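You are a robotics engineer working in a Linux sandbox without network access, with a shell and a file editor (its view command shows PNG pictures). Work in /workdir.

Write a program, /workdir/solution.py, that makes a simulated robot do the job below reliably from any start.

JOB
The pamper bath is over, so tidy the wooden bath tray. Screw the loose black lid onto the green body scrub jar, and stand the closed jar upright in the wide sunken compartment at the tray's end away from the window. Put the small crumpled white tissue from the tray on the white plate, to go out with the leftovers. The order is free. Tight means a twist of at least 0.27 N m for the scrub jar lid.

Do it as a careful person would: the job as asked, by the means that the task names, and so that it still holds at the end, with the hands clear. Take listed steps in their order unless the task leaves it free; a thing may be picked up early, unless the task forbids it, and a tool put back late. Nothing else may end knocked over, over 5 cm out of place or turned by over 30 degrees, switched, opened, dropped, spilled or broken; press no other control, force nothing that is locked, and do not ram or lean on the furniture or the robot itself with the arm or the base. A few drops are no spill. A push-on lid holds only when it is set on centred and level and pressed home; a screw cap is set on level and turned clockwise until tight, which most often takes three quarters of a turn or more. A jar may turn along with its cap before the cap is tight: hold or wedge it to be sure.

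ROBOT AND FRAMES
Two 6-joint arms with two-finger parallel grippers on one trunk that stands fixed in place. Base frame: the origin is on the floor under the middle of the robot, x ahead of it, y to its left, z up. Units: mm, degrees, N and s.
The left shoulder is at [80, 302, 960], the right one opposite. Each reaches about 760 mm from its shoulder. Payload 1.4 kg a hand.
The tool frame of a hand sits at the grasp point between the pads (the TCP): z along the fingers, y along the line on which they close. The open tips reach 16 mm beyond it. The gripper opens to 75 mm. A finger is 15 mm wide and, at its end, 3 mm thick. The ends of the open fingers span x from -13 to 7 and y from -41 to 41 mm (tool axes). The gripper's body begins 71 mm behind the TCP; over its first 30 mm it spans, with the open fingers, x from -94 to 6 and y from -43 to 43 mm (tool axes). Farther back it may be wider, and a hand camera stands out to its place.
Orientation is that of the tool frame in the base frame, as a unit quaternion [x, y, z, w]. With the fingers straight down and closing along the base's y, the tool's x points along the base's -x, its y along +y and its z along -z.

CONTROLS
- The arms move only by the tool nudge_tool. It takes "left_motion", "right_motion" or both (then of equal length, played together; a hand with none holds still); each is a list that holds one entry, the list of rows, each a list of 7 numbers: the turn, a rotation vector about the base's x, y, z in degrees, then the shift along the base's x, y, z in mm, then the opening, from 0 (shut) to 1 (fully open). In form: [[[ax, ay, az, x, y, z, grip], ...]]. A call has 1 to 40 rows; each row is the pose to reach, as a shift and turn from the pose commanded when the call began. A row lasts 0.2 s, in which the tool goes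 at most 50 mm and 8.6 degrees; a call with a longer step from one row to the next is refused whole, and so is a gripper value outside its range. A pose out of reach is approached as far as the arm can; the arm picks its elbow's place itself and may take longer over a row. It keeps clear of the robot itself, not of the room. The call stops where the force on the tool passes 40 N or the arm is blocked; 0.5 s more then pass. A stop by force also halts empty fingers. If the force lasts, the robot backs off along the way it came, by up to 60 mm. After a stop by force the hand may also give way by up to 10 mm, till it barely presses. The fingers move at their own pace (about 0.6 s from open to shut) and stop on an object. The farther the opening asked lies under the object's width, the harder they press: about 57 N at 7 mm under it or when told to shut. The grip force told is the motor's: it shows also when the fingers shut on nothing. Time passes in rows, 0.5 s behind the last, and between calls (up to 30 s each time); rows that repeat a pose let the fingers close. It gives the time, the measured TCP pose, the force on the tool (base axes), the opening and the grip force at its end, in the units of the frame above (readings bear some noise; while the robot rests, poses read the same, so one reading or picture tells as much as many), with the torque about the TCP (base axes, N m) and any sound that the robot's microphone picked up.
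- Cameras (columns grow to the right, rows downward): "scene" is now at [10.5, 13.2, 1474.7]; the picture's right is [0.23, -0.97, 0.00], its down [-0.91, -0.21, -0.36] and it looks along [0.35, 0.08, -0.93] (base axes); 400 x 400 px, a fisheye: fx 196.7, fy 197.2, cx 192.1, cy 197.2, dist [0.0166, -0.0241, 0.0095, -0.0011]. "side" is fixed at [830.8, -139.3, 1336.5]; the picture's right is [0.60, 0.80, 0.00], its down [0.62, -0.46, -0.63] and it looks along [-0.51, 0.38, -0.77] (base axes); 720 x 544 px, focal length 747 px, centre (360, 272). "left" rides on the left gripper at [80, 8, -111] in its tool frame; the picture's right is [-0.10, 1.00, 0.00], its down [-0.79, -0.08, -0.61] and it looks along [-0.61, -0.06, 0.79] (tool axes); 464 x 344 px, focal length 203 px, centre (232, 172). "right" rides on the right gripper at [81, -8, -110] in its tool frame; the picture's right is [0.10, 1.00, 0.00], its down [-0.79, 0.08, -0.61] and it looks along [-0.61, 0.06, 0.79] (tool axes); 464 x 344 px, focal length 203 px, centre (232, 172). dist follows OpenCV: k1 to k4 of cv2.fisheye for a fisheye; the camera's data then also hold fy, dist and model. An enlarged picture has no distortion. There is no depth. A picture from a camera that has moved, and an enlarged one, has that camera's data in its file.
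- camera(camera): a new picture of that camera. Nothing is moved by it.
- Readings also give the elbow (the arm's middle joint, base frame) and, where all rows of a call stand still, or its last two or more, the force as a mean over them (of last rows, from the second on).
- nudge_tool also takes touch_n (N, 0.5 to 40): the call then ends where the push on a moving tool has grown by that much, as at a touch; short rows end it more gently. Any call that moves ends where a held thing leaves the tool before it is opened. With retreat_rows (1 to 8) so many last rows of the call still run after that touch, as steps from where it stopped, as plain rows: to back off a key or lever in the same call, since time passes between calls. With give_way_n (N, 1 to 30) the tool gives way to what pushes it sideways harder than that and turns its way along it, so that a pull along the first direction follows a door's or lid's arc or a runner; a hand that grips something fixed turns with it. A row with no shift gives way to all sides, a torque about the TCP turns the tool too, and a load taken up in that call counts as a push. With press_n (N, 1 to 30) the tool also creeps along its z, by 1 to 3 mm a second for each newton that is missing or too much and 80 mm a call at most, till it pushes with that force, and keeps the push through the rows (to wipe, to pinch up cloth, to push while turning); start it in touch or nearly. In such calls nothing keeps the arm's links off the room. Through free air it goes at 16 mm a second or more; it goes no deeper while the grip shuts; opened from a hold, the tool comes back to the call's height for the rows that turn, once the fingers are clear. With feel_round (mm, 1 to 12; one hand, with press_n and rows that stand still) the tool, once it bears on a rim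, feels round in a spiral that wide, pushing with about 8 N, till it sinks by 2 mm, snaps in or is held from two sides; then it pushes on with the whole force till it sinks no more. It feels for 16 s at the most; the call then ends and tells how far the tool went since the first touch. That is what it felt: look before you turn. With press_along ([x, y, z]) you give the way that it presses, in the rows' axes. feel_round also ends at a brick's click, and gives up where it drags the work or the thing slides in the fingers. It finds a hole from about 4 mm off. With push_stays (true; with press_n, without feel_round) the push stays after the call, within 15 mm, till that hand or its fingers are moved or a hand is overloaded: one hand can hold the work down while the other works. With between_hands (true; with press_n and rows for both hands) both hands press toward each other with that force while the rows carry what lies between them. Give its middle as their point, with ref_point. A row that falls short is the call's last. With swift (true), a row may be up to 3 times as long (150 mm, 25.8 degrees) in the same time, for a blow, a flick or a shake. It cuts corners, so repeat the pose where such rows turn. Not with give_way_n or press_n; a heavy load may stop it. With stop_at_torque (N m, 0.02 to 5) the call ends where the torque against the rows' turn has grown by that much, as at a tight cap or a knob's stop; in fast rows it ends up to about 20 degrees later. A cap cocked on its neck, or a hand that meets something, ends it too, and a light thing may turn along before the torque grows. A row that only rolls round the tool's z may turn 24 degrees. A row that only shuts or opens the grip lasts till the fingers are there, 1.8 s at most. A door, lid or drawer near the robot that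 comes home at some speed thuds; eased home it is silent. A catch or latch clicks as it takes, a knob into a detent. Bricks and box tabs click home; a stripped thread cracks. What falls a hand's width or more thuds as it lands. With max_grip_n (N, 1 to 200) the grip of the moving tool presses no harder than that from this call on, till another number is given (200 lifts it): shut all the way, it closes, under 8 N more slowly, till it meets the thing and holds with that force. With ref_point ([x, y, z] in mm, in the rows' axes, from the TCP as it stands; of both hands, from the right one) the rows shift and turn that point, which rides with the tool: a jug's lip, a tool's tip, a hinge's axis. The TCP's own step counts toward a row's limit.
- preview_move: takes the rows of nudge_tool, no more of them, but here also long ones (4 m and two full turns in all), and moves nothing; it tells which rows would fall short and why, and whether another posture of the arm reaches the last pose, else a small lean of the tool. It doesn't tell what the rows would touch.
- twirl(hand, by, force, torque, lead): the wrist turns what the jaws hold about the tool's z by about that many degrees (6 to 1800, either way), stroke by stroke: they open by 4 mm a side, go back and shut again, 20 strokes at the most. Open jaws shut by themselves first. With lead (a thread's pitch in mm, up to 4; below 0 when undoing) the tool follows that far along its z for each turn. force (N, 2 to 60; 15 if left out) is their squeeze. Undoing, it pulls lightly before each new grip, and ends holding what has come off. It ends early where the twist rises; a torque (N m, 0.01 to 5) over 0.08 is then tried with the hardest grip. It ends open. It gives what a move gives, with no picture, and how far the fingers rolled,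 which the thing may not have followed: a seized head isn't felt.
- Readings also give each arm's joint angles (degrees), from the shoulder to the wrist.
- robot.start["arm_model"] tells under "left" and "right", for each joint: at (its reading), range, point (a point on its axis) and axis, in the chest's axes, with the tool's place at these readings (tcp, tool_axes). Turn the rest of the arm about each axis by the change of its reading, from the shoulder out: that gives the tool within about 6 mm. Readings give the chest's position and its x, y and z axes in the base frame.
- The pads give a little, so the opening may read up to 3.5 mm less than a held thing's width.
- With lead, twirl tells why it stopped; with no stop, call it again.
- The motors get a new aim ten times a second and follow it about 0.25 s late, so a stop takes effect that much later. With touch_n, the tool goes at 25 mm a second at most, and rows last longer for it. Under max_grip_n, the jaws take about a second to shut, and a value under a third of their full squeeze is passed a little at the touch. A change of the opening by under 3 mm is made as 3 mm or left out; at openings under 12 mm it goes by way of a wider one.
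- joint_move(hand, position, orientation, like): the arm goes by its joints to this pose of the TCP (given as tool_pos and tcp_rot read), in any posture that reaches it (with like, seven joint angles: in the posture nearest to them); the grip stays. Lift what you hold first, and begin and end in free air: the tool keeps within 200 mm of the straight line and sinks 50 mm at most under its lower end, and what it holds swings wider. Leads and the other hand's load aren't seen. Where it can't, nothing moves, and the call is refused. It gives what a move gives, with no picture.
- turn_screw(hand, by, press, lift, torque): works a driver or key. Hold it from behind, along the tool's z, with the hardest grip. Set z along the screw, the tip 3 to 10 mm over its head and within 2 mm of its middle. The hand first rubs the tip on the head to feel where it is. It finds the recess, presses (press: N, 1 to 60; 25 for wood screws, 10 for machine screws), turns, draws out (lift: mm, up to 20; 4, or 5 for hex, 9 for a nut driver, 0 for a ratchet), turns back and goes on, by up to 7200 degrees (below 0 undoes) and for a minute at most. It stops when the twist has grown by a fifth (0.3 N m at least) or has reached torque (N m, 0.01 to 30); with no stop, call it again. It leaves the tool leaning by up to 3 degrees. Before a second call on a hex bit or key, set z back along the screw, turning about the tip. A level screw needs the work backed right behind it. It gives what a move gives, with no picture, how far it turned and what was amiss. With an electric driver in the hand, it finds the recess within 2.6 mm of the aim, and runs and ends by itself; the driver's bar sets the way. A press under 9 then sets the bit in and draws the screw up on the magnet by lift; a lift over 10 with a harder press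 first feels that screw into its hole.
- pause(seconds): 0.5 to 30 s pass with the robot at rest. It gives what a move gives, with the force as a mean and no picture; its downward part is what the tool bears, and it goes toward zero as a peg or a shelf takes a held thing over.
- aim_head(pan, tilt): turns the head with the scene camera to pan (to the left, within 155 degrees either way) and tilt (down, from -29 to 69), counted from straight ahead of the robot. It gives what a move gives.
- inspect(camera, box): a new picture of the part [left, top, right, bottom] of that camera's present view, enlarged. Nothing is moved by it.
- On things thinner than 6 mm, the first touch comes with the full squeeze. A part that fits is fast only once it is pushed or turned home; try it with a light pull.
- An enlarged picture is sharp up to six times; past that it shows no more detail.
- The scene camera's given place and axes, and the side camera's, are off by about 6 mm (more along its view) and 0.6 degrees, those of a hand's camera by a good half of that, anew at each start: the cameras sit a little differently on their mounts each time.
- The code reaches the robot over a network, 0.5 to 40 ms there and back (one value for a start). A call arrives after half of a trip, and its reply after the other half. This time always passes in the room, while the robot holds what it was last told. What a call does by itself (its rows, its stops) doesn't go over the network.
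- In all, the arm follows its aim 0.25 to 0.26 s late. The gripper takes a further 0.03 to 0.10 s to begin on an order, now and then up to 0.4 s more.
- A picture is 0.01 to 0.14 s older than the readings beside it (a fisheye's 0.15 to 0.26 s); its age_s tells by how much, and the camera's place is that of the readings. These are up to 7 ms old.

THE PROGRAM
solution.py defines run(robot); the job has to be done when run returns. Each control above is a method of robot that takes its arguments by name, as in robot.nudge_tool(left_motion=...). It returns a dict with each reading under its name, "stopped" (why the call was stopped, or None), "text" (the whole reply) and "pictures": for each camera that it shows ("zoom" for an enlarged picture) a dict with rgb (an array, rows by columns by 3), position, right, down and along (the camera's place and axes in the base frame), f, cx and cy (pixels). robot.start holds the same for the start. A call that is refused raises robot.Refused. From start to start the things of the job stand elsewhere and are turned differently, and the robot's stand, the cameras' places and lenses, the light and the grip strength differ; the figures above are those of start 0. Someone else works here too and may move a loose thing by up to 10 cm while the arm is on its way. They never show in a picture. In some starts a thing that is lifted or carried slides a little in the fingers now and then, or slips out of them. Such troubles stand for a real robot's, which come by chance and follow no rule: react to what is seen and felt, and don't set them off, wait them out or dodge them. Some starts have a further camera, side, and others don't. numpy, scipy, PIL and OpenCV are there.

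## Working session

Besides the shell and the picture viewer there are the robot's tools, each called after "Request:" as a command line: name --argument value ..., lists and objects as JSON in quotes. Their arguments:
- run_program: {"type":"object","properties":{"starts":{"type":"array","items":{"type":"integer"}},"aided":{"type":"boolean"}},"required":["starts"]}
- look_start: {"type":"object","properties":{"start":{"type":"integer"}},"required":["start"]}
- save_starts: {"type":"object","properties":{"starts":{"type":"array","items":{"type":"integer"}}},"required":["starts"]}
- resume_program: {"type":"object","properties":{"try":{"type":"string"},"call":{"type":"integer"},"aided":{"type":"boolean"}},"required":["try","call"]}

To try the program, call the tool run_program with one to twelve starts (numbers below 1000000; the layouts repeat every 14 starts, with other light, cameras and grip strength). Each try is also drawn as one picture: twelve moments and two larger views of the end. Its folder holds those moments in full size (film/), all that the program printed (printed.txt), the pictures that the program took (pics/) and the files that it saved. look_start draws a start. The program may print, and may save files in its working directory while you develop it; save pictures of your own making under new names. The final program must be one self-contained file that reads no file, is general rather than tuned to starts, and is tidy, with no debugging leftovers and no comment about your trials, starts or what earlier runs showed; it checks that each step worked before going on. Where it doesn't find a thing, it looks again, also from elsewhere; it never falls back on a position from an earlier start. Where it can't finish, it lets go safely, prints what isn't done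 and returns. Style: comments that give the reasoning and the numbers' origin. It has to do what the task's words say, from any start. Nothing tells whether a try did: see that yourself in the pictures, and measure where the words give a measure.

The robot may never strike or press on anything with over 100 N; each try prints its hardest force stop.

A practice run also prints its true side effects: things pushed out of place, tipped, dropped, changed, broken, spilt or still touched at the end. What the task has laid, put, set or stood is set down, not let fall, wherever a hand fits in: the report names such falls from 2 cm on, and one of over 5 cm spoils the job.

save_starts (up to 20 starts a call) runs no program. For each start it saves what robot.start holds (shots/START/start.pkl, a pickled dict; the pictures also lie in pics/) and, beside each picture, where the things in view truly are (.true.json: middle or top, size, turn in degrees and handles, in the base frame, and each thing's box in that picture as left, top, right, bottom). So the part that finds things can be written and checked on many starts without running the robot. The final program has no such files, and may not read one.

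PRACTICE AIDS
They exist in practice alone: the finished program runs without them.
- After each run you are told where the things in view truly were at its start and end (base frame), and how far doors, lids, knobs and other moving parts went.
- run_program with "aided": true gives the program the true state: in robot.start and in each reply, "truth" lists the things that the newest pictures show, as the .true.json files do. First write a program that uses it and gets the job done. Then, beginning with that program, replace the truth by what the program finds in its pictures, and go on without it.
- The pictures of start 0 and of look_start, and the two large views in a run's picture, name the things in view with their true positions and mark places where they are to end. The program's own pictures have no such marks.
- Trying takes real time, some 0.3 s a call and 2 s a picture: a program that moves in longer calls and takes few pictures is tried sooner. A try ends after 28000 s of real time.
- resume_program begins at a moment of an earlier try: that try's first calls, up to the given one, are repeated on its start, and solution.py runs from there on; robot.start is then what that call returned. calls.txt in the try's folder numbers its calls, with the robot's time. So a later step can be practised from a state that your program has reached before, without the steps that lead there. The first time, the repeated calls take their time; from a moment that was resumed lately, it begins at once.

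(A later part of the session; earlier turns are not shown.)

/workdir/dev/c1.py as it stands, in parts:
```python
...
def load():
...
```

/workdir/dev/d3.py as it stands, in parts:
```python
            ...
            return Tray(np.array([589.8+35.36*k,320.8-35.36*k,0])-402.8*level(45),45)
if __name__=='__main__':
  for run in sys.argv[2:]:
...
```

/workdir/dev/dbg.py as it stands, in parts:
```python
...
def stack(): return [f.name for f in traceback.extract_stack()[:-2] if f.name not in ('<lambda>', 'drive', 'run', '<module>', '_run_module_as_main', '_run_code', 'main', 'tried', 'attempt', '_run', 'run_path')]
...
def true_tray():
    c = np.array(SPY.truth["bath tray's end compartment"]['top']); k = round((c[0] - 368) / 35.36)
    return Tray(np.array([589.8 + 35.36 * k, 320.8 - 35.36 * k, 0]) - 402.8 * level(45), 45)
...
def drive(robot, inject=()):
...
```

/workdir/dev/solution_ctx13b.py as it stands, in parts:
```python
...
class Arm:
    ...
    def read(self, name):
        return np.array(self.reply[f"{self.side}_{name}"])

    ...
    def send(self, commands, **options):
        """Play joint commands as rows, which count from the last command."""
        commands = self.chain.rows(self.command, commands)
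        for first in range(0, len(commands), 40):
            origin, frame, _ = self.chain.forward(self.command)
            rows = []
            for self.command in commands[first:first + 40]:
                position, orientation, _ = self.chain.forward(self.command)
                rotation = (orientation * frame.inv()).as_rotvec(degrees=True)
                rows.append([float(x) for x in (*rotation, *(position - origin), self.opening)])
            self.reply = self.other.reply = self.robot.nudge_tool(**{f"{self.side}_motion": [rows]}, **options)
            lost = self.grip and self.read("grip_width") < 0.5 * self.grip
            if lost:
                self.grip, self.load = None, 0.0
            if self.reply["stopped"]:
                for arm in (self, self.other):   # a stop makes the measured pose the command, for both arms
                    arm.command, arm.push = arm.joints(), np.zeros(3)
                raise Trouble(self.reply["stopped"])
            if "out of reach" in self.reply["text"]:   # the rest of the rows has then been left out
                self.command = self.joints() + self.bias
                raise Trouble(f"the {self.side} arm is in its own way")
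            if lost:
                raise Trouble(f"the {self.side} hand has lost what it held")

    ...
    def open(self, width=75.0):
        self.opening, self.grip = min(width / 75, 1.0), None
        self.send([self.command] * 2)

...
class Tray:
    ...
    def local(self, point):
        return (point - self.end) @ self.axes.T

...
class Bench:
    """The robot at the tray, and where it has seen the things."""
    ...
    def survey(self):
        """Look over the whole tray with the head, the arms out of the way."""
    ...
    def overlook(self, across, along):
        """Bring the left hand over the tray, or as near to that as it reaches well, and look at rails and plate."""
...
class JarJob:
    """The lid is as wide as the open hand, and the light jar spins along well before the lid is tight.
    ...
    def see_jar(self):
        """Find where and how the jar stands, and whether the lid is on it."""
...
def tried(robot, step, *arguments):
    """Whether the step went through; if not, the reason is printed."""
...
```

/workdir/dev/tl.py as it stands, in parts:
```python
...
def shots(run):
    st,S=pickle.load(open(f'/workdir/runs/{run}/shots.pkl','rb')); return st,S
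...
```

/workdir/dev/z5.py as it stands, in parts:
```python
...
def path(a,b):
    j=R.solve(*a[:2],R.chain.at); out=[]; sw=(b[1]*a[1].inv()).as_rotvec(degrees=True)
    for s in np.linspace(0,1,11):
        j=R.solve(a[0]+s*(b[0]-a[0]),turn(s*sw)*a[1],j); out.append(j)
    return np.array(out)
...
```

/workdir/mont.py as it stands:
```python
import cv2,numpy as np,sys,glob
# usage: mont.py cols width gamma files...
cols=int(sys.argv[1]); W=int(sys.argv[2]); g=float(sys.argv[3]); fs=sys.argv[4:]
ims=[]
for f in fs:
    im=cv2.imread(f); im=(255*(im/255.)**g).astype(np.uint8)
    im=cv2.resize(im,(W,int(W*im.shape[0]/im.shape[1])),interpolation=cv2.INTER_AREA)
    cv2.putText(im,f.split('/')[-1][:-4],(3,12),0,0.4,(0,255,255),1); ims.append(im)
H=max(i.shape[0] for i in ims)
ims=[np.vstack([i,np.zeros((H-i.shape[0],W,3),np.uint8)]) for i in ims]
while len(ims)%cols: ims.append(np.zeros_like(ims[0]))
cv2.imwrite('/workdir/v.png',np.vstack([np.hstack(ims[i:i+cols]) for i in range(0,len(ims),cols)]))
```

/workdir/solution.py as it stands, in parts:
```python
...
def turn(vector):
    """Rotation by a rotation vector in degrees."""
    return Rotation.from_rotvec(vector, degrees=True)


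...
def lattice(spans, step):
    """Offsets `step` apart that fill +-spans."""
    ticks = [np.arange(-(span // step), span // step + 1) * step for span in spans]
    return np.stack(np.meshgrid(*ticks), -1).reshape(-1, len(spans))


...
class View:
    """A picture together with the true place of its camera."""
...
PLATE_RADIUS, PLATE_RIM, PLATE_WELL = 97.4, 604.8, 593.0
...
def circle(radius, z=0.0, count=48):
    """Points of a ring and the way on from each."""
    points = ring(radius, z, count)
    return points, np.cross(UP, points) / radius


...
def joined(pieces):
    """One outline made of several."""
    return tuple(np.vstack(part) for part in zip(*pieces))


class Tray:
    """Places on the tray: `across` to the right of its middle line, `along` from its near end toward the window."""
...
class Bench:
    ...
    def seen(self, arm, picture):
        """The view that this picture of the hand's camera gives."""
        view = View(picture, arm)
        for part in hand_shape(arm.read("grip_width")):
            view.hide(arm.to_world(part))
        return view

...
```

Request:
run_program --starts '[7042,7043,7044,7045,7046,7047,7048]' --aided false

```text
start 7042: the program ran to its end; ended at 265 s after 149 calls; force stops 0; side effects: none; picture: runs/104_start7042/film.png
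truly, at the start (base frame, mm): body scrub jar middle [399.0, 214.0, 629.0], turned -152.0 degrees; bath tray's end compartment top [368.0, 99.0, 570.0], turned -45.0 degrees; crumpled tissue middle [594.0, 436.0, 604.0], turned -15.0 degrees; snack plate middle [573.0, 273.0, 598.0], turned -45.0 degrees; orange slice middle [651.0, 404.0, 733.0], turned -52.0 degrees; wine glass middle [662.0, 416.0, 697.0], turned -45.0 degrees; scrub jar lid middle [481.0, 141.0, 595.0], turned -45.0 degrees; lime slice middle [662.0, 416.0, 721.0], turned -50.0 degrees; crumpled wrapper middle [560.0, 399.0, 599.0], turned -35.0 degrees; orange slice middle [672.0, 426.0, 722.0], turned -44.0 degrees; chocolate bar middle [621.0, 306.0, 604.0], turned -56.0 degrees; bath tray middle [590.0, 321.0, 580.0], turned -45.0 degrees; cheese slice middle [606.0, 235.0, 606.0], turned -33.0 degrees; cheese slice middle [605.0, 236.0, 602.0], turned -38.0 degrees
truly, at the end (base frame, mm): body scrub jar middle [372.0, 96.0, 611.0], turned 119.0 degrees; bath tray's end compartment top [368.0, 99.0, 570.0], turned -45.0 degrees; crumpled tissue middle [560.0, 277.0, 609.0], turned 1.0 degrees; snack plate middle [573.0, 273.0, 598.0], turned -45.0 degrees; crumpled wrapper middle [560.0, 399.0, 599.0], turned -35.0 degrees; orange slice middle [651.0, 404.0, 733.0], turned -52.0 degrees; scrub jar lid middle [372.0, 97.0, 647.0], turned -41.0 degrees; wine glass middle [662.0, 416.0, 697.0], turned -45.0 degrees; lime slice middle [662.0, 416.0, 721.0], turned -50.0 degrees
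truly, parts that move: wire book rest turns from 0 (shut) to 35 (open) degrees: -0 at the start, -0 to -0 on the way, -0 at the end
The lid is tight: the turning hand reads 0.60 N m, the holding hand 0.46.
Done: closing the scrub jar and standing it in the end compartment.
Done: putting the tissue on the plate.

start 7043: the program ran to its end; ended at 262 s after 144 calls; force stops 0; side effects: none; picture: runs/104_start7043/film.png
truly, at the start (base frame, mm): body scrub jar middle [399.0, 194.0, 629.0], turned -128.0 degrees; bath tray's end compartment top [368.0, 99.0, 570.0], turned -45.0 degrees; crumpled tissue middle [594.0, 436.0, 604.0], turned -15.0 degrees; snack plate middle [573.0, 273.0, 598.0], turned -45.0 degrees; orange slice middle [651.0, 405.0, 733.0], turned -51.0 degrees; crumpled wrapper middle [560.0, 399.0, 599.0], turned -35.0 degrees; wine glass middle [662.0, 416.0, 697.0], turned -45.0 degrees; lime slice middle [662.0, 417.0, 721.0], turned -50.0 degrees; scrub jar lid middle [481.0, 142.0, 595.0], turned -45.0 degrees; orange slice middle [672.0, 426.0, 722.0], turned -44.0 degrees; chocolate bar middle [621.0, 306.0, 604.0], turned -56.0 degrees; bath tray middle [590.0, 321.0, 580.0], turned -45.0 degrees; cheese slice middle [606.0, 235.0, 606.0], turned -33.0 degrees; cheese slice middle [605.0, 236.0, 602.0], turned -38.0 degrees
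truly, at the end (base frame, mm): body scrub jar middle [369.0, 102.0, 611.0], turned 141.0 degrees; bath tray's end compartment top [368.0, 99.0, 570.0], turned -45.0 degrees; crumpled tissue middle [555.0, 285.0, 609.0], turned -2.0 degrees; snack plate middle [573.0, 273.0, 598.0], turned -45.0 degrees; crumpled wrapper middle [560.0, 399.0, 599.0], turned -35.0 degrees; orange slice middle [651.0, 405.0, 733.0], turned -51.0 degrees; wine glass middle [662.0, 416.0, 697.0], turned -45.0 degrees; lime slice middle [662.0, 417.0, 721.0], turned -50.0 degrees; orange slice middle [672.0, 426.0, 722.0], turned -44.0 degrees
truly, parts that move: wire book rest turns from 0 (shut) to 35 (open) degrees: -0 at the start, -0 to -0 on the way, -0 at the end
The lid is tight: the turning hand reads 0.61 N m, the holding hand 0.37.
Done: closing the scrub jar and standing it in the end compartment.
Done: putting the tissue on the plate.

start 7044: the program ran to its end; ended at 271 s after 149 calls; force stops 0; side effects: none; picture: runs/104_start7044/film.png
truly, at the start (base frame, mm): body scrub jar middle [387.0, 204.0, 629.0], turned 30.0 degrees; bath tray's end compartment top [368.0, 99.0, 570.0], turned -45.0 degrees; crumpled tissue middle [594.0, 436.0, 604.0], turned -15.0 degrees; snack plate middle [573.0, 273.0, 598.0], turned -45.0 degrees; scrub jar lid middle [481.0, 141.0, 595.0], turned -45.0 degrees; crumpled wrapper middle [560.0, 399.0, 599.0], turned -35.0 degrees; orange slice middle [651.0, 404.0, 733.0], turned -52.0 degrees; wine glass middle [662.0, 416.0, 697.0], turned -45.0 degrees; cheese slice middle [606.0, 235.0, 606.0], turned -33.0 degrees; lime slice middle [662.0, 416.0, 721.0], turned -50.0 degrees; cheese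 slice middle [605.0, 236.0, 602.0], turned -38.0 degrees; chocolate bar middle [621.0, 306.0, 604.0], turned -56.0 degrees; bath tray middle [590.0, 321.0, 580.0], turned -45.0 degrees; orange slice middle [672.0, 426.0, 722.0], turned -44.0 degrees
truly, at the end (base frame, mm): body scrub jar middle [361.0, 104.0, 611.0], turned -57.0 degrees; bath tray's end compartment top [368.0, 99.0, 570.0], turned -45.0 degrees; crumpled tissue middle [556.0, 280.0, 609.0], turned 1.0 degrees; snack plate middle [573.0, 273.0, 598.0], turned -45.0 degrees; crumpled wrapper middle [560.0, 399.0, 599.0], turned -35.0 degrees; orange slice middle [651.0, 404.0, 733.0], turned -52.0 degrees; wine glass middle [662.0, 416.0, 697.0], turned -45.0 degrees; lime slice middle [662.0, 416.0, 721.0], turned -50.0 degrees
truly, parts that move: wire book rest turns from 0 (shut) to 35 (open) degrees: -0 at the start, -0 to -0 on the way, -0 at the end
The lid is tight: the turning hand reads 0.75 N m, the holding hand 0.58.
Done: closing the scrub jar and standing it in the end compartment.
Done: putting the tissue on the plate.

start 7045: the program ran to its end; ended at 294 s after 164 calls; force stops 0; side effects: none; picture: runs/104_start7045/film.png
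truly, at the start (base frame, mm): body scrub jar middle [448.0, 166.0, 629.0], turned -51.0 degrees; bath tray's end compartment top [403.0, 64.0, 570.0], turned -45.0 degrees; crumpled tissue middle [629.0, 400.0, 604.0], turned -15.0 degrees; snack plate middle [608.0, 238.0, 598.0], turned -45.0 degrees; scrub jar lid middle [516.0, 106.0, 595.0], turned -45.0 degrees; crumpled wrapper middle [595.0, 363.0, 599.0], turned -35.0 degrees; orange slice middle [687.0, 369.0, 733.0], turned -52.0 degrees; wine glass middle [697.0, 380.0, 697.0], turned -45.0 degrees; lime slice middle [698.0, 381.0, 721.0], turned -50.0 degrees; chocolate bar middle [656.0, 270.0, 604.0], turned -56.0 degrees; cheese slice middle [642.0, 200.0, 606.0], turned -33.0 degrees; cheese slice middle [640.0, 201.0, 602.0], turned -38.0 degrees; bath tray middle [625.0, 286.0, 580.0], turned -45.0 degrees; orange slice middle [708.0, 390.0, 722.0], turned -44.0 degrees
truly, at the end (base frame, mm): body scrub jar middle [407.0, 63.0, 611.0], turned -139.0 degrees; bath tray's end compartment top [403.0, 64.0, 570.0], turned -45.0 degrees; crumpled tissue middle [597.0, 244.0, 609.0], turned -4.0 degrees; snack plate middle [608.0, 238.0, 598.0], turned -45.0 degrees; scrub jar lid middle [407.0, 63.0, 647.0], turned -44.0 degrees
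truly, parts that move: wire book rest turns from 0 (shut) to 35 (open) degrees: -0 at the start, -0 to -0 on the way, -0 at the end
Trouble: stopped in row 4 (left hand): the held thing left the tool; the commanded pose is now the measured one.
The lid is tight: the turning hand reads 0.60 N m, the holding hand 0.36.
Done: closing the scrub jar and standing it in the end compartment.
Done: putting the tissue on the plate.

start 7046: the program ran to its end; ended at 261 s after 141 calls; force stops 0; side effects: none; picture: runs/104_start7046/film.png
truly, at the start (base frame, mm): body scrub jar middle [424.0, 167.0, 629.0], turned -65.0 degrees; bath tray's end compartment top [403.0, 64.0, 570.0], turned -45.0 degrees; crumpled tissue middle [629.0, 400.0, 604.0], turned -15.0 degrees; snack plate middle [608.0, 238.0, 598.0], turned -45.0 degrees; scrub jar lid middle [516.0, 106.0, 595.0], turned -45.0 degrees; crumpled wrapper middle [595.0, 363.0, 599.0], turned -35.0 degrees; orange slice middle [687.0, 369.0, 733.0], turned -52.0 degrees; cheese slice middle [642.0, 200.0, 606.0], turned -33.0 degrees; cheese slice middle [640.0, 201.0, 602.0], turned -38.0 degrees; wine glass middle [697.0, 380.0, 697.0], turned -45.0 degrees; lime slice middle [698.0, 381.0, 721.0], turned -50.0 degrees; chocolate bar middle [656.0, 270.0, 604.0], turned -56.0 degrees
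truly, at the end (base frame, mm): body scrub jar middle [406.0, 63.0, 611.0], turned -161.0 degrees; bath tray's end compartment top [403.0, 64.0, 570.0], turned -45.0 degrees; crumpled tissue middle [589.0, 244.0, 609.0], turned -5.0 degrees; snack plate middle [608.0, 238.0, 598.0], turned -45.0 degrees; scrub jar lid middle [406.0, 63.0, 648.0], turned -43.0 degrees
truly, parts that move: wire book rest turns from 0 (shut) to 35 (open) degrees: -0 at the start, -0 to -0 on the way, -0 at the end
The lid is tight: the turning hand reads 0.61 N m, the holding hand 0.40.
Done: closing the scrub jar and standing it in the end compartment.
Done: putting the tissue on the plate.

start 7047: the program ran to its end; ended at 269 s after 149 calls; force stops 0; side effects: none; picture: runs/104_start7047/film.png
truly, at the start (base frame, mm): body scrub jar middle [466.0, 151.0, 629.0], turned 169.0 degrees; bath tray's end compartment top [438.0, 28.0, 570.0], turned -45.0 degrees; crumpled tissue middle [665.0, 365.0, 604.0], turned -15.0 degrees; snack plate middle [643.0, 202.0, 598.0], turned -45.0 degrees; scrub jar lid middle [552.0, 71.0, 595.0], turned -45.0 degrees; orange slice middle [722.0, 334.0, 733.0], turned -52.0 degrees; crumpled wrapper middle [631.0, 328.0, 599.0], turned -35.0 degrees; wine glass middle [733.0, 345.0, 697.0], turned -45.0 degrees; lime slice middle [733.0, 346.0, 721.0], turned -50.0 degrees; orange slice middle [743.0, 355.0, 722.0], turned -44.0 degrees; cheese slice middle [677.0, 165.0, 606.0], turned -33.0 degrees; cheese slice middle [675.0, 165.0, 602.0], turned -38.0 degrees
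truly, at the end (base frame, mm): body scrub jar middle [440.0, 32.0, 611.0], turned 73.0 degrees; bath tray's end compartment top [438.0, 28.0, 570.0], turned -45.0 degrees; crumpled tissue middle [636.0, 208.0, 609.0], turned -8.0 degrees; snack plate middle [644.0, 202.0, 598.0], turned -45.0 degrees; scrub jar lid middle [440.0, 32.0, 648.0], turned -40.0 degrees
truly, parts that move: wire book rest turns from 0 (shut) to 35 (open) degrees: -0 at the start, -0 to -0 on the way, -0 at the end
The lid is tight: the turning hand reads 0.62 N m, the holding hand 0.37.
Done: closing the scrub jar and standing it in the end compartment.
Done: putting the tissue on the plate.

start 7048: the program ran to its end; ended at 349 s after 179 calls; force stops 0; side effects: none; picture: runs/104_start7048/film.png
truly, at the start (base frame, mm): body scrub jar middle [486.0, 141.0, 629.0], turned 140.0 degrees; bath tray's end compartment top [438.0, 28.0, 570.0], turned -45.0 degrees; crumpled tissue middle [665.0, 365.0, 604.0], turned -15.0 degrees; snack plate middle [643.0, 203.0, 598.0], turned -45.0 degrees; orange slice middle [722.0, 334.0, 733.0], turned -51.0 degrees; wine glass middle [732.0, 345.0, 697.0], turned -45.0 degrees; lime slice middle [733.0, 346.0, 721.0], turned -50.0 degrees; crumpled wrapper middle [631.0, 328.0, 599.0], turned -35.0 degrees; scrub jar lid middle [552.0, 71.0, 595.0], turned -45.0 degrees; orange slice middle [743.0, 355.0, 722.0], turned -44.0 degrees; chocolate bar middle [691.0, 235.0, 604.0], turned -56.0 degrees; cheese slice middle [677.0, 165.0, 606.0], turned -33.0 degrees; cheese slice middle [675.0, 166.0, 602.0], turned -38.0 degrees; bath tray middle [660.0, 251.0, 580.0], turned -45.0 degrees
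truly, at the end (base frame, mm): body scrub jar middle [444.0, 26.0, 611.0], turned 43.0 degrees; bath tray's end compartment top [438.0, 28.0, 570.0], turned -45.0 degrees; crumpled tissue middle [627.0, 202.0, 609.0], turned -9.0 degrees; snack plate middle [643.0, 203.0, 598.0], turned -45.0 degrees; scrub jar lid middle [444.0, 26.0, 648.0], turned -44.0 degrees
truly, parts that move: wire book rest turns from 0 (shut) to 35 (open) degrees: -0 at the start, -0 to -0 on the way, -0 at the end
Trouble: the left camera does not see tray and plate where they were.
Trouble: the left camera does not see tray and plate where they were.
Trouble: the left camera does not see tray and plate where they were.
Trouble: the left camera does not see tray and plate where they were.
The lid is tight: the turning hand reads 0.61 N m, the holding hand 0.39.
Done: closing the scrub jar and standing it in the end compartment.
Done: putting the tissue on the plate.
```

```bash
cd /workdir; cmp solution.py dev/solution_ctx13b.py && echo same; head -62 runs/104_start7048/calls.txt | tr '\n' ';' | sed 's/ s /:/g; s/nudge_tool/n/g'; echo; ls runs/104_start7048/pics/*.png | head -30 | xargs -n1 basename | tr '\n' ' '; echo; head -40 runs/104_start7045/calls.txt | tr '\n' ';' | sed 's/ s /:/g; s/nudge_tool/n/g'; grep -c "does not see tray" runs/*/printed.txt | grep -v ":0"
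```

```text
same
1 0.1:inspect;2 2.9:n;3 3.0:inspect;4 5.8:n;5 7.0:aim_head;6 7.0:inspect;7 13.6:n;8 13.7:camera;9 17.1:n;10 17.1:camera;11 21.1:n;12 25.8:n;13 26.8:aim_head;14 26.8:inspect;15 33.4:n;16 33.5:camera;17 36.7:n;18 36.7:camera;19 40.7:n;20 45.2:n;21 46.3:aim_head;22 46.3:inspect;23 52.7:n;24 52.7:camera;25 56.4:n;26 56.5:camera;27 60.4:n;28 65.0:n;29 66.0:aim_head;30 66.0:inspect;31 72.6:n;32 72.6:camera;33 76.4:n;34 76.4:camera;35 80.4:n;36 85.0:n;37 86.0:aim_head;38 86.0:inspect;39 92.4:n;40 92.5:camera;41 95.7:n;42 95.8:camera;43 95.8:inspect;44 97.5:n;45 99.5:n;46 99.5:inspect;47 101.2:n;48 103.3:n;49 104.7:n;50 105.6:n;51 107.6:n;52 107.6:inspect;53 111.5:n;54 113.0:n;55 113.1:camera;56 113.2:inspect;57 114.8:n;58 117.4:n;59 119.8:n;60 121.1:n;61 122.7:n;62 126.0:n;
000_left.png 000_right.png 000_scene.png 000_side.png 001_zoom.png 003_zoom.png 007_zoom.png 010_left.png 012_left.png 018_zoom.png 021_left.png 023_left.png 029_zoom.png 032_left.png 034_left.png 040_zoom.png 043_left.png 045_left.png 051_zoom.png 054_left.png 056_left.png 057_zoom.png 061_zoom.png 068_zoom.png 072_left.png 073_zoom.png 084_left.png 085_zoom.png 089_left.png 090_zoom.png 
1 0.1:inspect;2 3.1:n;3 3.1:inspect;4 5.7:n;5 6.8:aim_head;6 6.9:inspect;7 12.8:n;8 12.8:camera;9 15.5:n;10 15.5:camera;11 15.6:inspect;12 17.3:n;13 19.0:n;14 19.1:inspect;15 20.7:n;16 22.8:n;17 24.4:n;18 25.3:n;19 27.2:n;20 27.2:inspect;21 28.9:n;22 32.3:n;23 33.8:n;24 38.4:n;25 39.4:aim_head;26 39.4:inspect;27 45.6:n;28 45.6:camera;29 48.1:n;30 48.1:camera;31 48.2:inspect;32 49.9:n;33 51.9:n;34 51.9:inspect;35 53.5:n;36 55.6:n;37 57.0:n;38 57.9:n;39 59.9:n;40 59.9:inspect;runs/065_start54/printed.txt:4
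runs/065_start56/printed.txt:1
runs/065_start57/printed.txt:1
runs/074_start56/printed.txt:2
runs/104_start7048/printed.txt:4
```

```bash
cd /workdir; python3 mont.py 3 464 0.7 runs/104_start7048/pics/{007_zoom,010_left,012_left,051_zoom,054_left,056_left}.png; cat runs/104_start7048/pics/012_left.json; echo; cat runs/104_start7048/pics/056_left.json
```

```text
{"position": [392.0, 226.2, 794.1], "right": [0.7752, 0.6253, 0.0895], "down": [0.3379, -0.5302, 0.7776], "along": [0.5337, -0.5726, -0.6223], "f": 203.2, "cx": 232.0, "cy": 172.0, "age_s": 0.048}
{"position": [417.8, 228.5, 804.4], "right": [0.793, 0.6073, 0.0473], "down": [0.3737, -0.5464, 0.7496], "along": [0.4811, -0.5767, -0.6603], "f": 203.2, "cx": 232.0, "cy": 172.0, "age_s": 0.021}
```

View /workdir/v.png

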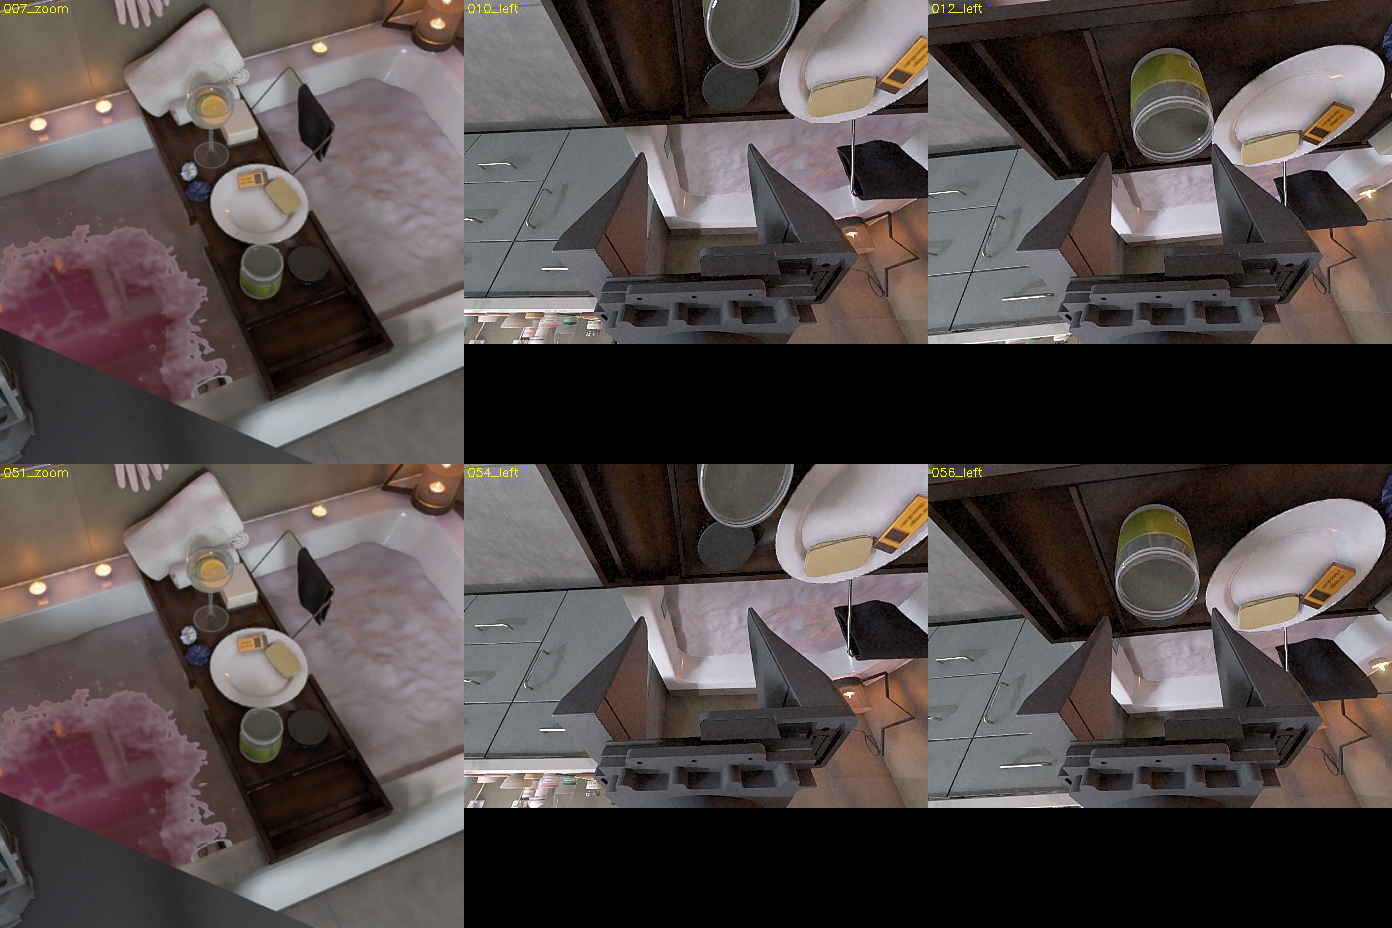

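```bash
cd /workdir; cat > dev/r9.py <<'E'
# dev: only the first looks, several times over; every register() is saved with the state before it
import copy
REG = []
_register = Bench.register
def register(self, arm, hidden=(), needed=True):
    before = dict(skew=arm.skew, offset=arm.offset.copy(), lens=arm.lens, hidden=hidden, plate=self.plate.copy(), rough=self.plate_rough, tray=(self.tray.end, self.tray.heading), who=stack()[-1])
    try: return _register(self, arm, hidden, needed)
    finally:
        REG.append({**before, 'picture': SHOTS[-1]['picture'], 'reply': SHOTS[-1]['reply'], 'truth': dict(SPY.truth)})
        pickle.dump(REG, open('reg.pkl', 'wb'))
Bench.register = register
def _run(robot):
    bench = Bench(robot); job = JarJob(bench)
    def looks():
        bench.survey(); print('  tray', true_tray().local(bench.tray.end), f'{bench.tray.heading:.1f}', 'plate', true_tray().local(bench.plate))
        bench.overlook(10, 190); print('  plate', true_tray().local(bench.plate)); job.see_jar()
    for _ in range(3): tried(robot, looks)
def run(robot): drive(robot)
E
./build r9
```

```text
1829 solution.py
```

Request:
run_program --starts '[7048]' --aided true

```text
start 7048: the program ran to its end; ended at 53 s after 27 calls; force stops 0; side effects: none; picture: runs/105_start7048/film.png
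truly, at the start (base frame, mm): body scrub jar middle [486.0, 141.0, 629.0], turned 140.0 degrees; bath tray's end compartment top [438.0, 28.0, 570.0], turned -45.0 degrees; crumpled tissue middle [665.0, 365.0, 604.0], turned -15.0 degrees; snack plate middle [643.0, 203.0, 598.0], turned -45.0 degrees; orange slice middle [722.0, 334.0, 733.0], turned -51.0 degrees; wine glass middle [732.0, 345.0, 697.0], turned -45.0 degrees; lime slice middle [733.0, 346.0, 721.0], turned -50.0 degrees; crumpled wrapper middle [631.0, 328.0, 599.0], turned -35.0 degrees; scrub jar lid middle [552.0, 71.0, 595.0], turned -45.0 degrees; orange slice middle [743.0, 355.0, 722.0], turned -44.0 degrees; chocolate bar middle [691.0, 235.0, 604.0], turned -56.0 degrees; cheese slice middle [677.0, 165.0, 606.0], turned -33.0 degrees; cheese slice middle [675.0, 166.0, 602.0], turned -38.0 degrees; bath tray middle [660.0, 251.0, 580.0], turned -45.0 degrees
truly, at the end (base frame, mm): body scrub jar middle [486.0, 141.0, 629.0], turned 140.0 degrees; bath tray's end compartment top [438.0, 28.0, 570.0], turned -45.0 degrees; crumpled tissue middle [665.0, 365.0, 604.0], turned -15.0 degrees; snack plate middle [643.0, 203.0, 598.0], turned -45.0 degrees; scrub jar lid middle [552.0, 71.0, 595.0], turned -45.0 degrees; cheese slice middle [677.0, 165.0, 606.0], turned -33.0 degrees; cheese slice middle [675.0, 166.0, 602.0], turned -38.0 degrees; chocolate bar middle [691.0, 235.0, 604.0], turned -56.0 degrees; crumpled wrapper middle [631.0, 328.0, 599.0], turned -35.0 degrees; bath tray middle [660.0, 251.0, 580.0], turned -45.0 degrees; orange slice middle [722.0, 334.0, 733.0], turned -51.0 degrees; wine glass middle [732.0, 345.0, 697.0], turned -45.0 degrees; lime slice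 middle [733.0, 346.0, 721.0], turned -50.0 degrees; orange slice middle [743.0, 355.0, 722.0], turned -44.0 degrees; make-up cloth middle [849.0, 162.0, 647.0], its own corners [[813.0, 121.0, 594.0], [895.0, 202.0, 603.0], [883.0, 199.0, 591.0], [797.0, 122.0, 597.0]], 12% lying open; wire book rest middle [852.0, 198.0, 667.0], turned to -0.0 degrees (shut 0.0, open 35.0)
truly, parts that move: wire book rest turns from 0 (shut) to 35 (open) degrees: -0 at the start, -0 to -0 on the way, -0 at the end
```

```bash
cd /workdir; ./build; grep -v "find_lid\|find_tissue" runs/105_start7048/printed.txt | cut -c1-130 | sed '/^ *$/d'; cd dev; cat > h5.py <<'E'
# first registration of every recorded run: shift found and match; then that of the second
import glob,re,numpy as np
rows=[]
for d in sorted(glob.glob('/workdir/runs/0[4-9]*_start*')):
    c=re.findall(r'corr \[(.*?)\] \[(.*?)\] m(\S+)',open(d+'/printed.txt').read())
    if len(c)>1 and '  [0] c' in open(d+'/printed.txt').read(): rows.append((d.split('/')[-1],*[(np.array(a.split(),float),np.array(b.split(),float),float(m)) for a,b,m in c[:2]]))
print(len(rows),'first match pct',np.percentile([r[1][2] for r in rows],[0,5,25,50,75]),'second',np.percentile([r[2][2] for r in rows],[0,5,25,50,75]))
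print('first shift',np.percentile([np.linalg.norm(r[1][1]) for r in rows],[50,90,100]).round(),'second shift',np.percentile([np.linalg.norm(r[2][1]) for r in rows],[50,90,100]).round())
for r in sorted(rows,key=lambda r:-np.linalg.norm(r[2][1]))[:8]: print(r[0],*r[1],'|',*r[2])
E
python3 h5.py
```

```text
1719 solution.py
  tray [-12.1 -25.3   0. ] 44.4 plate [ 11.  326.8 604.8]
  [0] c8 looks>overlook L [  8.2 185.9 768.7] h-46 w75.0 | jar [-46.3 202.3 629. ] t0 lid [ 49.9 199.4 595. ] t0
     corr [-3.8  1.9 -0.3] [ -8.2 -13.5   8.8] m0.83
  plate [ 11.3 329.9 604.8]
  [1] c10 see_jar>look_for_jar L [-57.2 200.1 712.8] h-45 w75.0 | jar [-46.3 202.3 629. ] t0 lid [ 49.9 199.4 595. ] t0
Trouble: the left camera does not see tray and plate where they were.
     find_plate [ 19.  352.8 604.8] 0.86
  tray [-12.1 -24.6   0. ] 44.4 plate [ 10.6 327.3 604.8]
  [2] c16 looks>overlook L [ 11.3 189.9 772. ] h-45 w75.0 | jar [-46.3 202.3 629. ] t0 lid [ 49.9 199.4 595. ] t0
     corr [-3.9  2.3 -0.5] [ -5.6 -12.7   8.4] m0.83
  plate [ 11.1 329.9 604.8]
  [3] c18 see_jar>look_for_jar L [-56.2 199.2 714.9] h-46 w75.0 | jar [-46.3 202.3 629. ] t0 lid [ 49.9 199.4 595. ] t0
Trouble: the left camera does not see tray and plate where they were.
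     find_plate [ 19.2 352.1 604.8] 0.86
  tray [-12.1 -24.6   0. ] 44.4 plate [ 10.6 327.3 604.8]
  [4] c24 looks>overlook L [  8.1 190.2 769.8] h-46 w75.0 | jar [-46.3 202.3 629. ] t0 lid [ 49.9 199.4 595. ] t0
     corr [-4.6 -2.5  1.7] [-28.1 -13.9   4.4] m0.93
  plate [ 12.  333.6 604.8]
  [5] c26 see_jar>look_for_jar L [-55.9 201.8 716.7] h-45 w75.0 | jar [-46.3 202.3 629. ] t0 lid [ 49.9 199.4 595. ] t0
     corr [ 0.2 -0.9 -0.2] [-0.4  0.1  1.2] m0.90
  [6] c27 see_jar>look_for_jar L [-56.3 201.6 718. ] h-45 w75.0 | jar [-46.3 202.3 629. ] t0 lid [ 49.9 199.4 595. ] t0
     find_jar [-49.5 202.1 589. ] [0. 0.] 0.68
END call 27 t NoneTraceback (most recent call last):
  File "/workdir/dev/h5.py", line 5, in <module>
    c=re.findall(r'corr \[(.*?)\] \[(.*?)\] m(\S+)',open(d+'/printed.txt').read())
                                                    ~~~~^^^^^^^^^^^^^^^^^^
FileNotFoundError: [Errno 2] No such file or directory: '/workdir/runs/058_start9/printed.txt'
```

```bash
cd /workdir; cd dev; sed -i "s#^    c=re.findall#    if not glob.glob(d+'/printed.txt'): continue\n    c=re.findall#" h5.py; python3 h5.py; grep -h "corr" ../runs/064_start5*/printed.txt ../runs/065_start5*/printed.txt ../runs/074*/printed.txt | python3 -c "
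import sys,re,numpy as np
prev=None
for l in sys.stdin:
    a,b,m=re.findall(r'corr \[(.*?)\] \[(.*?)\] m(\S+)',l)[0]
    if np.linalg.norm(np.array(b.split(),float))>18: print(l.strip(),'after',prev)
    prev=m
"
cat > h6.py <<'E'
import sys, glob, pickle, numpy as np, time
sys.path.insert(0,'..')
import solution as S
from solution import *
np.set_printoptions(precision=1,suppress=True)
class Fake:
    def __init__(s,st): s.start=st
    def camera(s,camera): return {'pictures':{camera:s.pic}}
_fit=View.fit; LOG=[]
def fit(s,*a,**k):
    r=_fit(s,*a,**k); LOG.append(r); return r
View.fit=fit
for d in sorted(sum((glob.glob(f'/workdir/runs/{r}_start*') for r in sys.argv[1:]),[])):
    st=pickle.load(open(d+'/shots.pkl','rb'))[0]
    for r in pickle.load(open(d+'/reg.pkl','rb')):
        F=Fake(st); F.pic=r['picture']; B=Bench(F); A=B.left
        A.reply=r['reply']; A.skew,A.offset,A.lens=r['skew'],r['offset'],r['lens']
        B.tray,B.plate,B.plate_rough=Tray(*r['tray']),r['plate'],r['rough']; LOG.clear(); t=time.process_time()
        try: B.register(A,r['hidden']); ok='ok'
        except Trouble: ok='REFUSED'
        x,m=max(LOG,key=lambda p:p[1])
        print(d.split('/')[-1],r['who'],ok,x,f'{m:.2f}','all',*[f'{m:.2f}' for _,m in LOG],f'{time.process_time()-t:.1f}s')
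E
python3 h6.py 105
```

```text
83 first match pct [0.63  0.911 0.93  0.94  0.95 ] second [0.57 0.88 0.9  0.91 0.93]
first shift [10. 17. 28.] second shift [ 3.  5. 47.]
064_start54 [-2.5 -2.7  1.7] [  3.4 -19.3  -2.1] 0.63 | [-2.3 -4.6  3.9] [-13.4 -34.8 -29.2] 0.57
090_start97 [ 2.6  3.7 -0.1] [-12.    2.2  -0.2] 0.96 | [-1.8  0.7 -0.4] [-1.4 -8.6  0.2] 0.96
089_start77 [1.7 3.4 2.7] [-2.8  2.1 -3.2] 0.93 | [-1.6  0.6 -0.3] [-1.7 -7.6  2.2] 0.95
090_start91 [1.4 3.7 2. ] [-6.9  3.7 -2.5] 0.96 | [-1.6  0.5 -0.3] [-1.4 -6.9  1.9] 0.96
088_start67 [0.9 2.9 3. ] [-10.6   1.5  -2.8] 0.95 | [-1.2  0.3 -0.4] [-2.8 -5.2  1. ] 0.95
057_start33 [-1.2  0.8  0.1] [ 6.1 -7.1  3. ] 0.94 | [ 0.4 -0.3  0.1] [-5.6 -0.8  1. ] 0.9
056_start33 [-1.2  0.7  0.1] [ 5.4 -7.6  2.4] 0.94 | [ 0.4 -0.2  0.1] [-5.4 -0.6  1.2] 0.89
088_start66 [ 2.   2.6 -3.2] [ 9.4  2.8 -1.6] 0.95 | [-0.9  0.2 -0.4] [-0.7 -5.1 -0.1] 0.95
corr [-4.5 -3.1  1.7] [  3.3 -18.2  26.4] m0.00 after 0.98
corr [-6.8  0.4  0.8] [ -4.9 -22.7   9.1] m0.00 after 1.00
corr [-6.7  1.8  0.1] [ -8.4 -22.7   6.8] m0.00 after 0.98
corr [-2.5 -2.7  1.7] [  3.4 -19.3  -2.1] m0.63 after 0.85
corr [-2.3 -4.6  3.9] [-13.4 -34.8 -29.2] m0.57 after 0.63
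corr [ 0.6 -1.4 -1.1] [  7.3 -11.4 -15. ] m0.82 after 0.57
corr [-5.3 -1.7  1.2] [  8.  -19.9  14.7] m0.00 after 0.98
corr [ 0.2  0.  -1.8] [-34.2 -35.   -2.2] m0.79 after 0.88
corr [-5.8  0.3  0.7] [ -5.1 -24.1   6.6] m0.00 after 1.00
corr [-2.6 -2.8  1.7] [  2.9 -19.9  -3.3] m0.65 after 0.81
corr [-5.1 -1.   0.9] [  7.1 -19.7  14.1] m0.00 after 1.00
corr [-6.2  1.   0.5] [  4.8 -18.2   8.6] m0.00 after 0.98
corr [-6.5  2.8  0. ] [ 15.9 -16.5  -0.8] m0.00 after 1.00
corr [-6.1  1.   0.5] [  4.4 -16.3   7.7] m0.00 after 1.00
corr [-6.3  2.9 -0.1] [ 16.7 -15.7  -2.1] m0.00 after 1.00
105_start7048 overlook ok [ -3.8   1.9  -0.3  -8.2 -13.5   8.8   2.4   2. ] 0.83 all 0.43 0.43 0.47 0.83 0.63 0.47 0.83 0.83 0.09 0.7s
105_start7048 look_for_jar REFUSED [ -0.8  -5.1   1.7 -22.2  -2.7  -2.5   1.5   0. ] 0.87 all 0.66 0.87 0.87 0.87 0.87 0.87 0.87 0.53 0.87 0.87 0.4s
105_start7048 overlook ok [ -3.9   2.3  -0.5  -5.6 -12.7   8.4   2.2   1.5] 0.83 all 0.39 0.38 0.37 0.83 0.63 0.39 0.83 0.83 0.06 0.6s
105_start7048 look_for_jar REFUSED [ -0.7  -5.5   2.1 -24.9  -4.   -2.    1.4   0.3] 0.85 all 0.65 0.85 0.85 0.85 0.85 0.85 0.85 0.46 0.85 0.85 0.4s
105_start7048 overlook ok [ -4.6  -2.5   1.7 -28.1 -13.9   4.4   5.5   3.4] 0.93 all 0.41 0.43 0.45 0.84 0.84 0.43 0.93 0.84 0.05 0.6s
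105_start7048 look_for_jar ok [ 0.2 -0.9 -0.2 -0.4  0.1  1.2  0.3 -0. ] 0.90 all 0.90 0.0s
```

```bash
cd /workdir/dev; nproc; cat > h7.py <<'E'
# stress the first registration with extra errors of the head: which set of starting points finds the right fit?
import sys, glob, pickle, numpy as np, time
sys.path.insert(0,'..')
from solution import *
from multiprocessing import Pool
cv2.setNumThreads(1)
np.set_printoptions(precision=1,suppress=True)
class Fake:
    def __init__(s,st): s.start=st
def one(d):
    try: st,S=pickle.load(open(d+'/shots.pkl','rb'))
    except Exception: return []
    if not S or S[0]['where']!='overlook' or st['time_s']>1: return []
    r=S[0]; rng=np.random.default_rng(int(d.split('start')[-1])); out=[]; ref=None
    for k in range(4):
        e=np.zeros(3) if k==0 else np.r_[rng.normal(0,11,2),0]
        B=Bench(Fake(st)); A=B.left; A.reply=r['reply']; A.lens=r['arm']['lens']
        tray=Tray(r['tray'][0]+e,r['tray'][1]); plate=r['bench']['plate']+e+np.r_[rng.normal(0,3,2),0]
        view,tcp=B.seen(A,r['picture']),A.position
        rails,(rim,rr)=tray.outline(view.eye),circle(PLATE_RADIUS,count=64)
        def outline(c):
            p,a=joined([rails,(plate+rim+[*c[6:],0],rr)]); b=turn(-c[:3]); return tcp+b.apply(p-tcp-c[3:6]),b.apply(a)
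        def fit(g): return view.fit(view.blue**2,outline,g,np.repeat((3,10,5.0),[3,3,2]),16,faint=5,rivals=14)
        best=lambda L:max(L,key=lambda p:p[1])
        T=[fit(np.r_[t,np.zeros(6)]) for t in lattice((4,4),4)]
        Sh=[fit(np.r_[0,0,0,s,0,0,0]) for s in lattice((18,18),18)]
        b=best(T)[0]; lever=plate-tcp
        V=[fit(b+np.r_[t,0,-np.cross(np.radians(np.r_[t,0]),lever),0,0]) for t in lattice((4,4),4)]
        P=[fit(np.r_[t,0,s,0,0,0]) for t in lattice((4,4),4) for s in ((14,14),(14,-14),(-14,14),(-14,-14))]
        res=dict(old=best(T),shift=best(T+Sh),valley=best(T+V),prod=best(T+P),all=best(T+Sh+V+P))
        if k==0: ref=res['all'][0][3:6]
        out.append((d.split('/')[-1],k,{n:(np.linalg.norm(x[3:6]-e-ref),m) for n,(x,m) in res.items()}))
    return out
if __name__=='__main__':
    D={d.split('start')[-1]:d for d in sorted(glob.glob('/workdir/runs/0[4-9]*_start*')+glob.glob('/workdir/runs/105*')) if not d.split('/')[-1].startswith(('064','065','074'))and glob.glob(d+'/shots.pkl')}
    with Pool(4) as p: R=sum(p.map(one,list(D.values())),[])
    pickle.dump(R,open('h7.pkl','wb'))
    for n in R[0][2]:
        e=np.array([r[2][n] for r in R]); print(n,len(e),'wrong>10mm',(e[:,0]>10).sum(),'>16mm',(e[:,0]>16).sum(),'match<0.88',(e[:,1]<0.88).sum(),'median err',np.median(e[:,0]).round(1),'matches of wrong',np.sort(e[e[:,0]>10,1]).round(2).tolist()[-8:])
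E
time OMP_NUM_THREADS=1 OPENBLAS_NUM_THREADS=1 timeout 560 python3 h7.py
```

```text
2
old 244 wrong>10mm 1 >16mm 0 match<0.88 1 median err 1.2 matches of wrong [0.93]
shift 244 wrong>10mm 1 >16mm 0 match<0.88 1 median err 1.1 matches of wrong [0.93]
valley 244 wrong>10mm 1 >16mm 0 match<0.88 1 median err 1.2 matches of wrong [0.93]
prod 244 wrong>10mm 1 >16mm 0 match<0.88 0 median err 1.2 matches of wrong [0.93]
all 244 wrong>10mm 1 >16mm 0 match<0.88 0 median err 1.2 matches of wrong [0.93]
real	5m31.207s
user	10m55.398s
sys	0m1.062s
```

```bash
cd /workdir/dev; cat > h8.py <<'E'
import sys, pickle, numpy as np
sys.path.insert(0,'..')
from solution import *
np.set_printoptions(precision=1,suppress=True)
class Fake:
    def __init__(s,st): s.start=st
d='/workdir/runs/105_start7048'; st=pickle.load(open(d+'/shots.pkl','rb'))[0]
for r in pickle.load(open(d+'/reg.pkl','rb'))[::2]:
    B=Bench(Fake(st)); A=B.left; A.reply=r['reply']; A.lens=r['lens']
    tray,plate=Tray(*r['tray']),r['plate']; view,tcp=B.seen(A,r['picture']),A.position
    rails,(rim,rr)=tray.outline(view.eye),circle(PLATE_RADIUS,count=64)
    def outline(c):
        p,a=joined([rails,(plate+rim+[*c[6:],0],rr)]); b=turn(-c[:3]); return tcp+b.apply(p-tcp-c[3:6]),b.apply(a)
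    def fit(g): return view.fit(view.blue**2,outline,g,np.repeat((3,10,5.0),[3,3,2]),16,faint=5,rivals=14)
    best=lambda L:max(L,key=lambda p:p[1])
    T=[fit(np.r_[t,np.zeros(6)]) for t in lattice((4,4),4)]
    Sh=[fit(np.r_[0,0,0,s,0,0,0]) for s in lattice((18,18),18)]
    b=best(T)[0]; lever=plate-tcp
    V=[fit(b+np.r_[t,0,-np.cross(np.radians(np.r_[t,0]),lever),0,0]) for t in lattice((4,4),4)]
    P=[fit(np.r_[t,0,s,0,0,0]) for t in lattice((4,4),4) for s in ((14,14),(14,-14),(-14,14),(-14,-14))]
    for n,L in dict(old=T,shift=Sh,valley=V,prod=P).items(): print(n,best(L)[0],f'{best(L)[1]:.2f}','hits',sum(m>0.9 for _,m in L),'of',len(L))
    print()
E
python3 h8.py
```

```text
old [ -3.8   1.9  -0.3  -8.2 -13.5   8.8   2.4   2. ] 0.83 hits 0 of 9
shift [ -4.6  -2.4   1.6 -28.2 -14.9   4.4   4.7   3.5] 0.90 hits 0 of 9
valley [ -4.6  -2.4   1.6 -28.3 -14.9   4.4   4.7   3.5] 0.90 hits 0 of 9
prod [ -4.6  -2.4   1.6 -28.3 -14.9   4.4   4.7   3.5] 0.90 hits 0 of 36

old [ -3.9   2.3  -0.5  -5.6 -12.7   8.4   2.2   1.5] 0.83 hits 0 of 9
shift [ -4.6  -2.4   1.6 -28.1 -14.5   4.6   5.2   3.3] 0.91 hits 1 of 9
valley [ -4.6  -2.4   1.6 -28.1 -14.5   4.6   5.2   3.3] 0.91 hits 8 of 9
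prod [ -4.6  -2.4   1.6 -28.1 -14.5   4.6   5.2   3.3] 0.91 hits 4 of 36

old [ -4.6  -2.5   1.7 -28.1 -13.9   4.4   5.5   3.4] 0.93 hits 1 of 9
shift [ -4.6  -2.4   1.7 -28.  -13.9   4.4   5.5   3.4] 0.93 hits 1 of 9
valley [ -4.6  -2.5   1.7 -28.2 -13.9   4.4   5.5   3.4] 0.93 hits 9 of 9
prod [ -4.6  -2.4   1.7 -28.  -13.9   4.4   5.5   3.4] 0.93 hits 3 of 36
```

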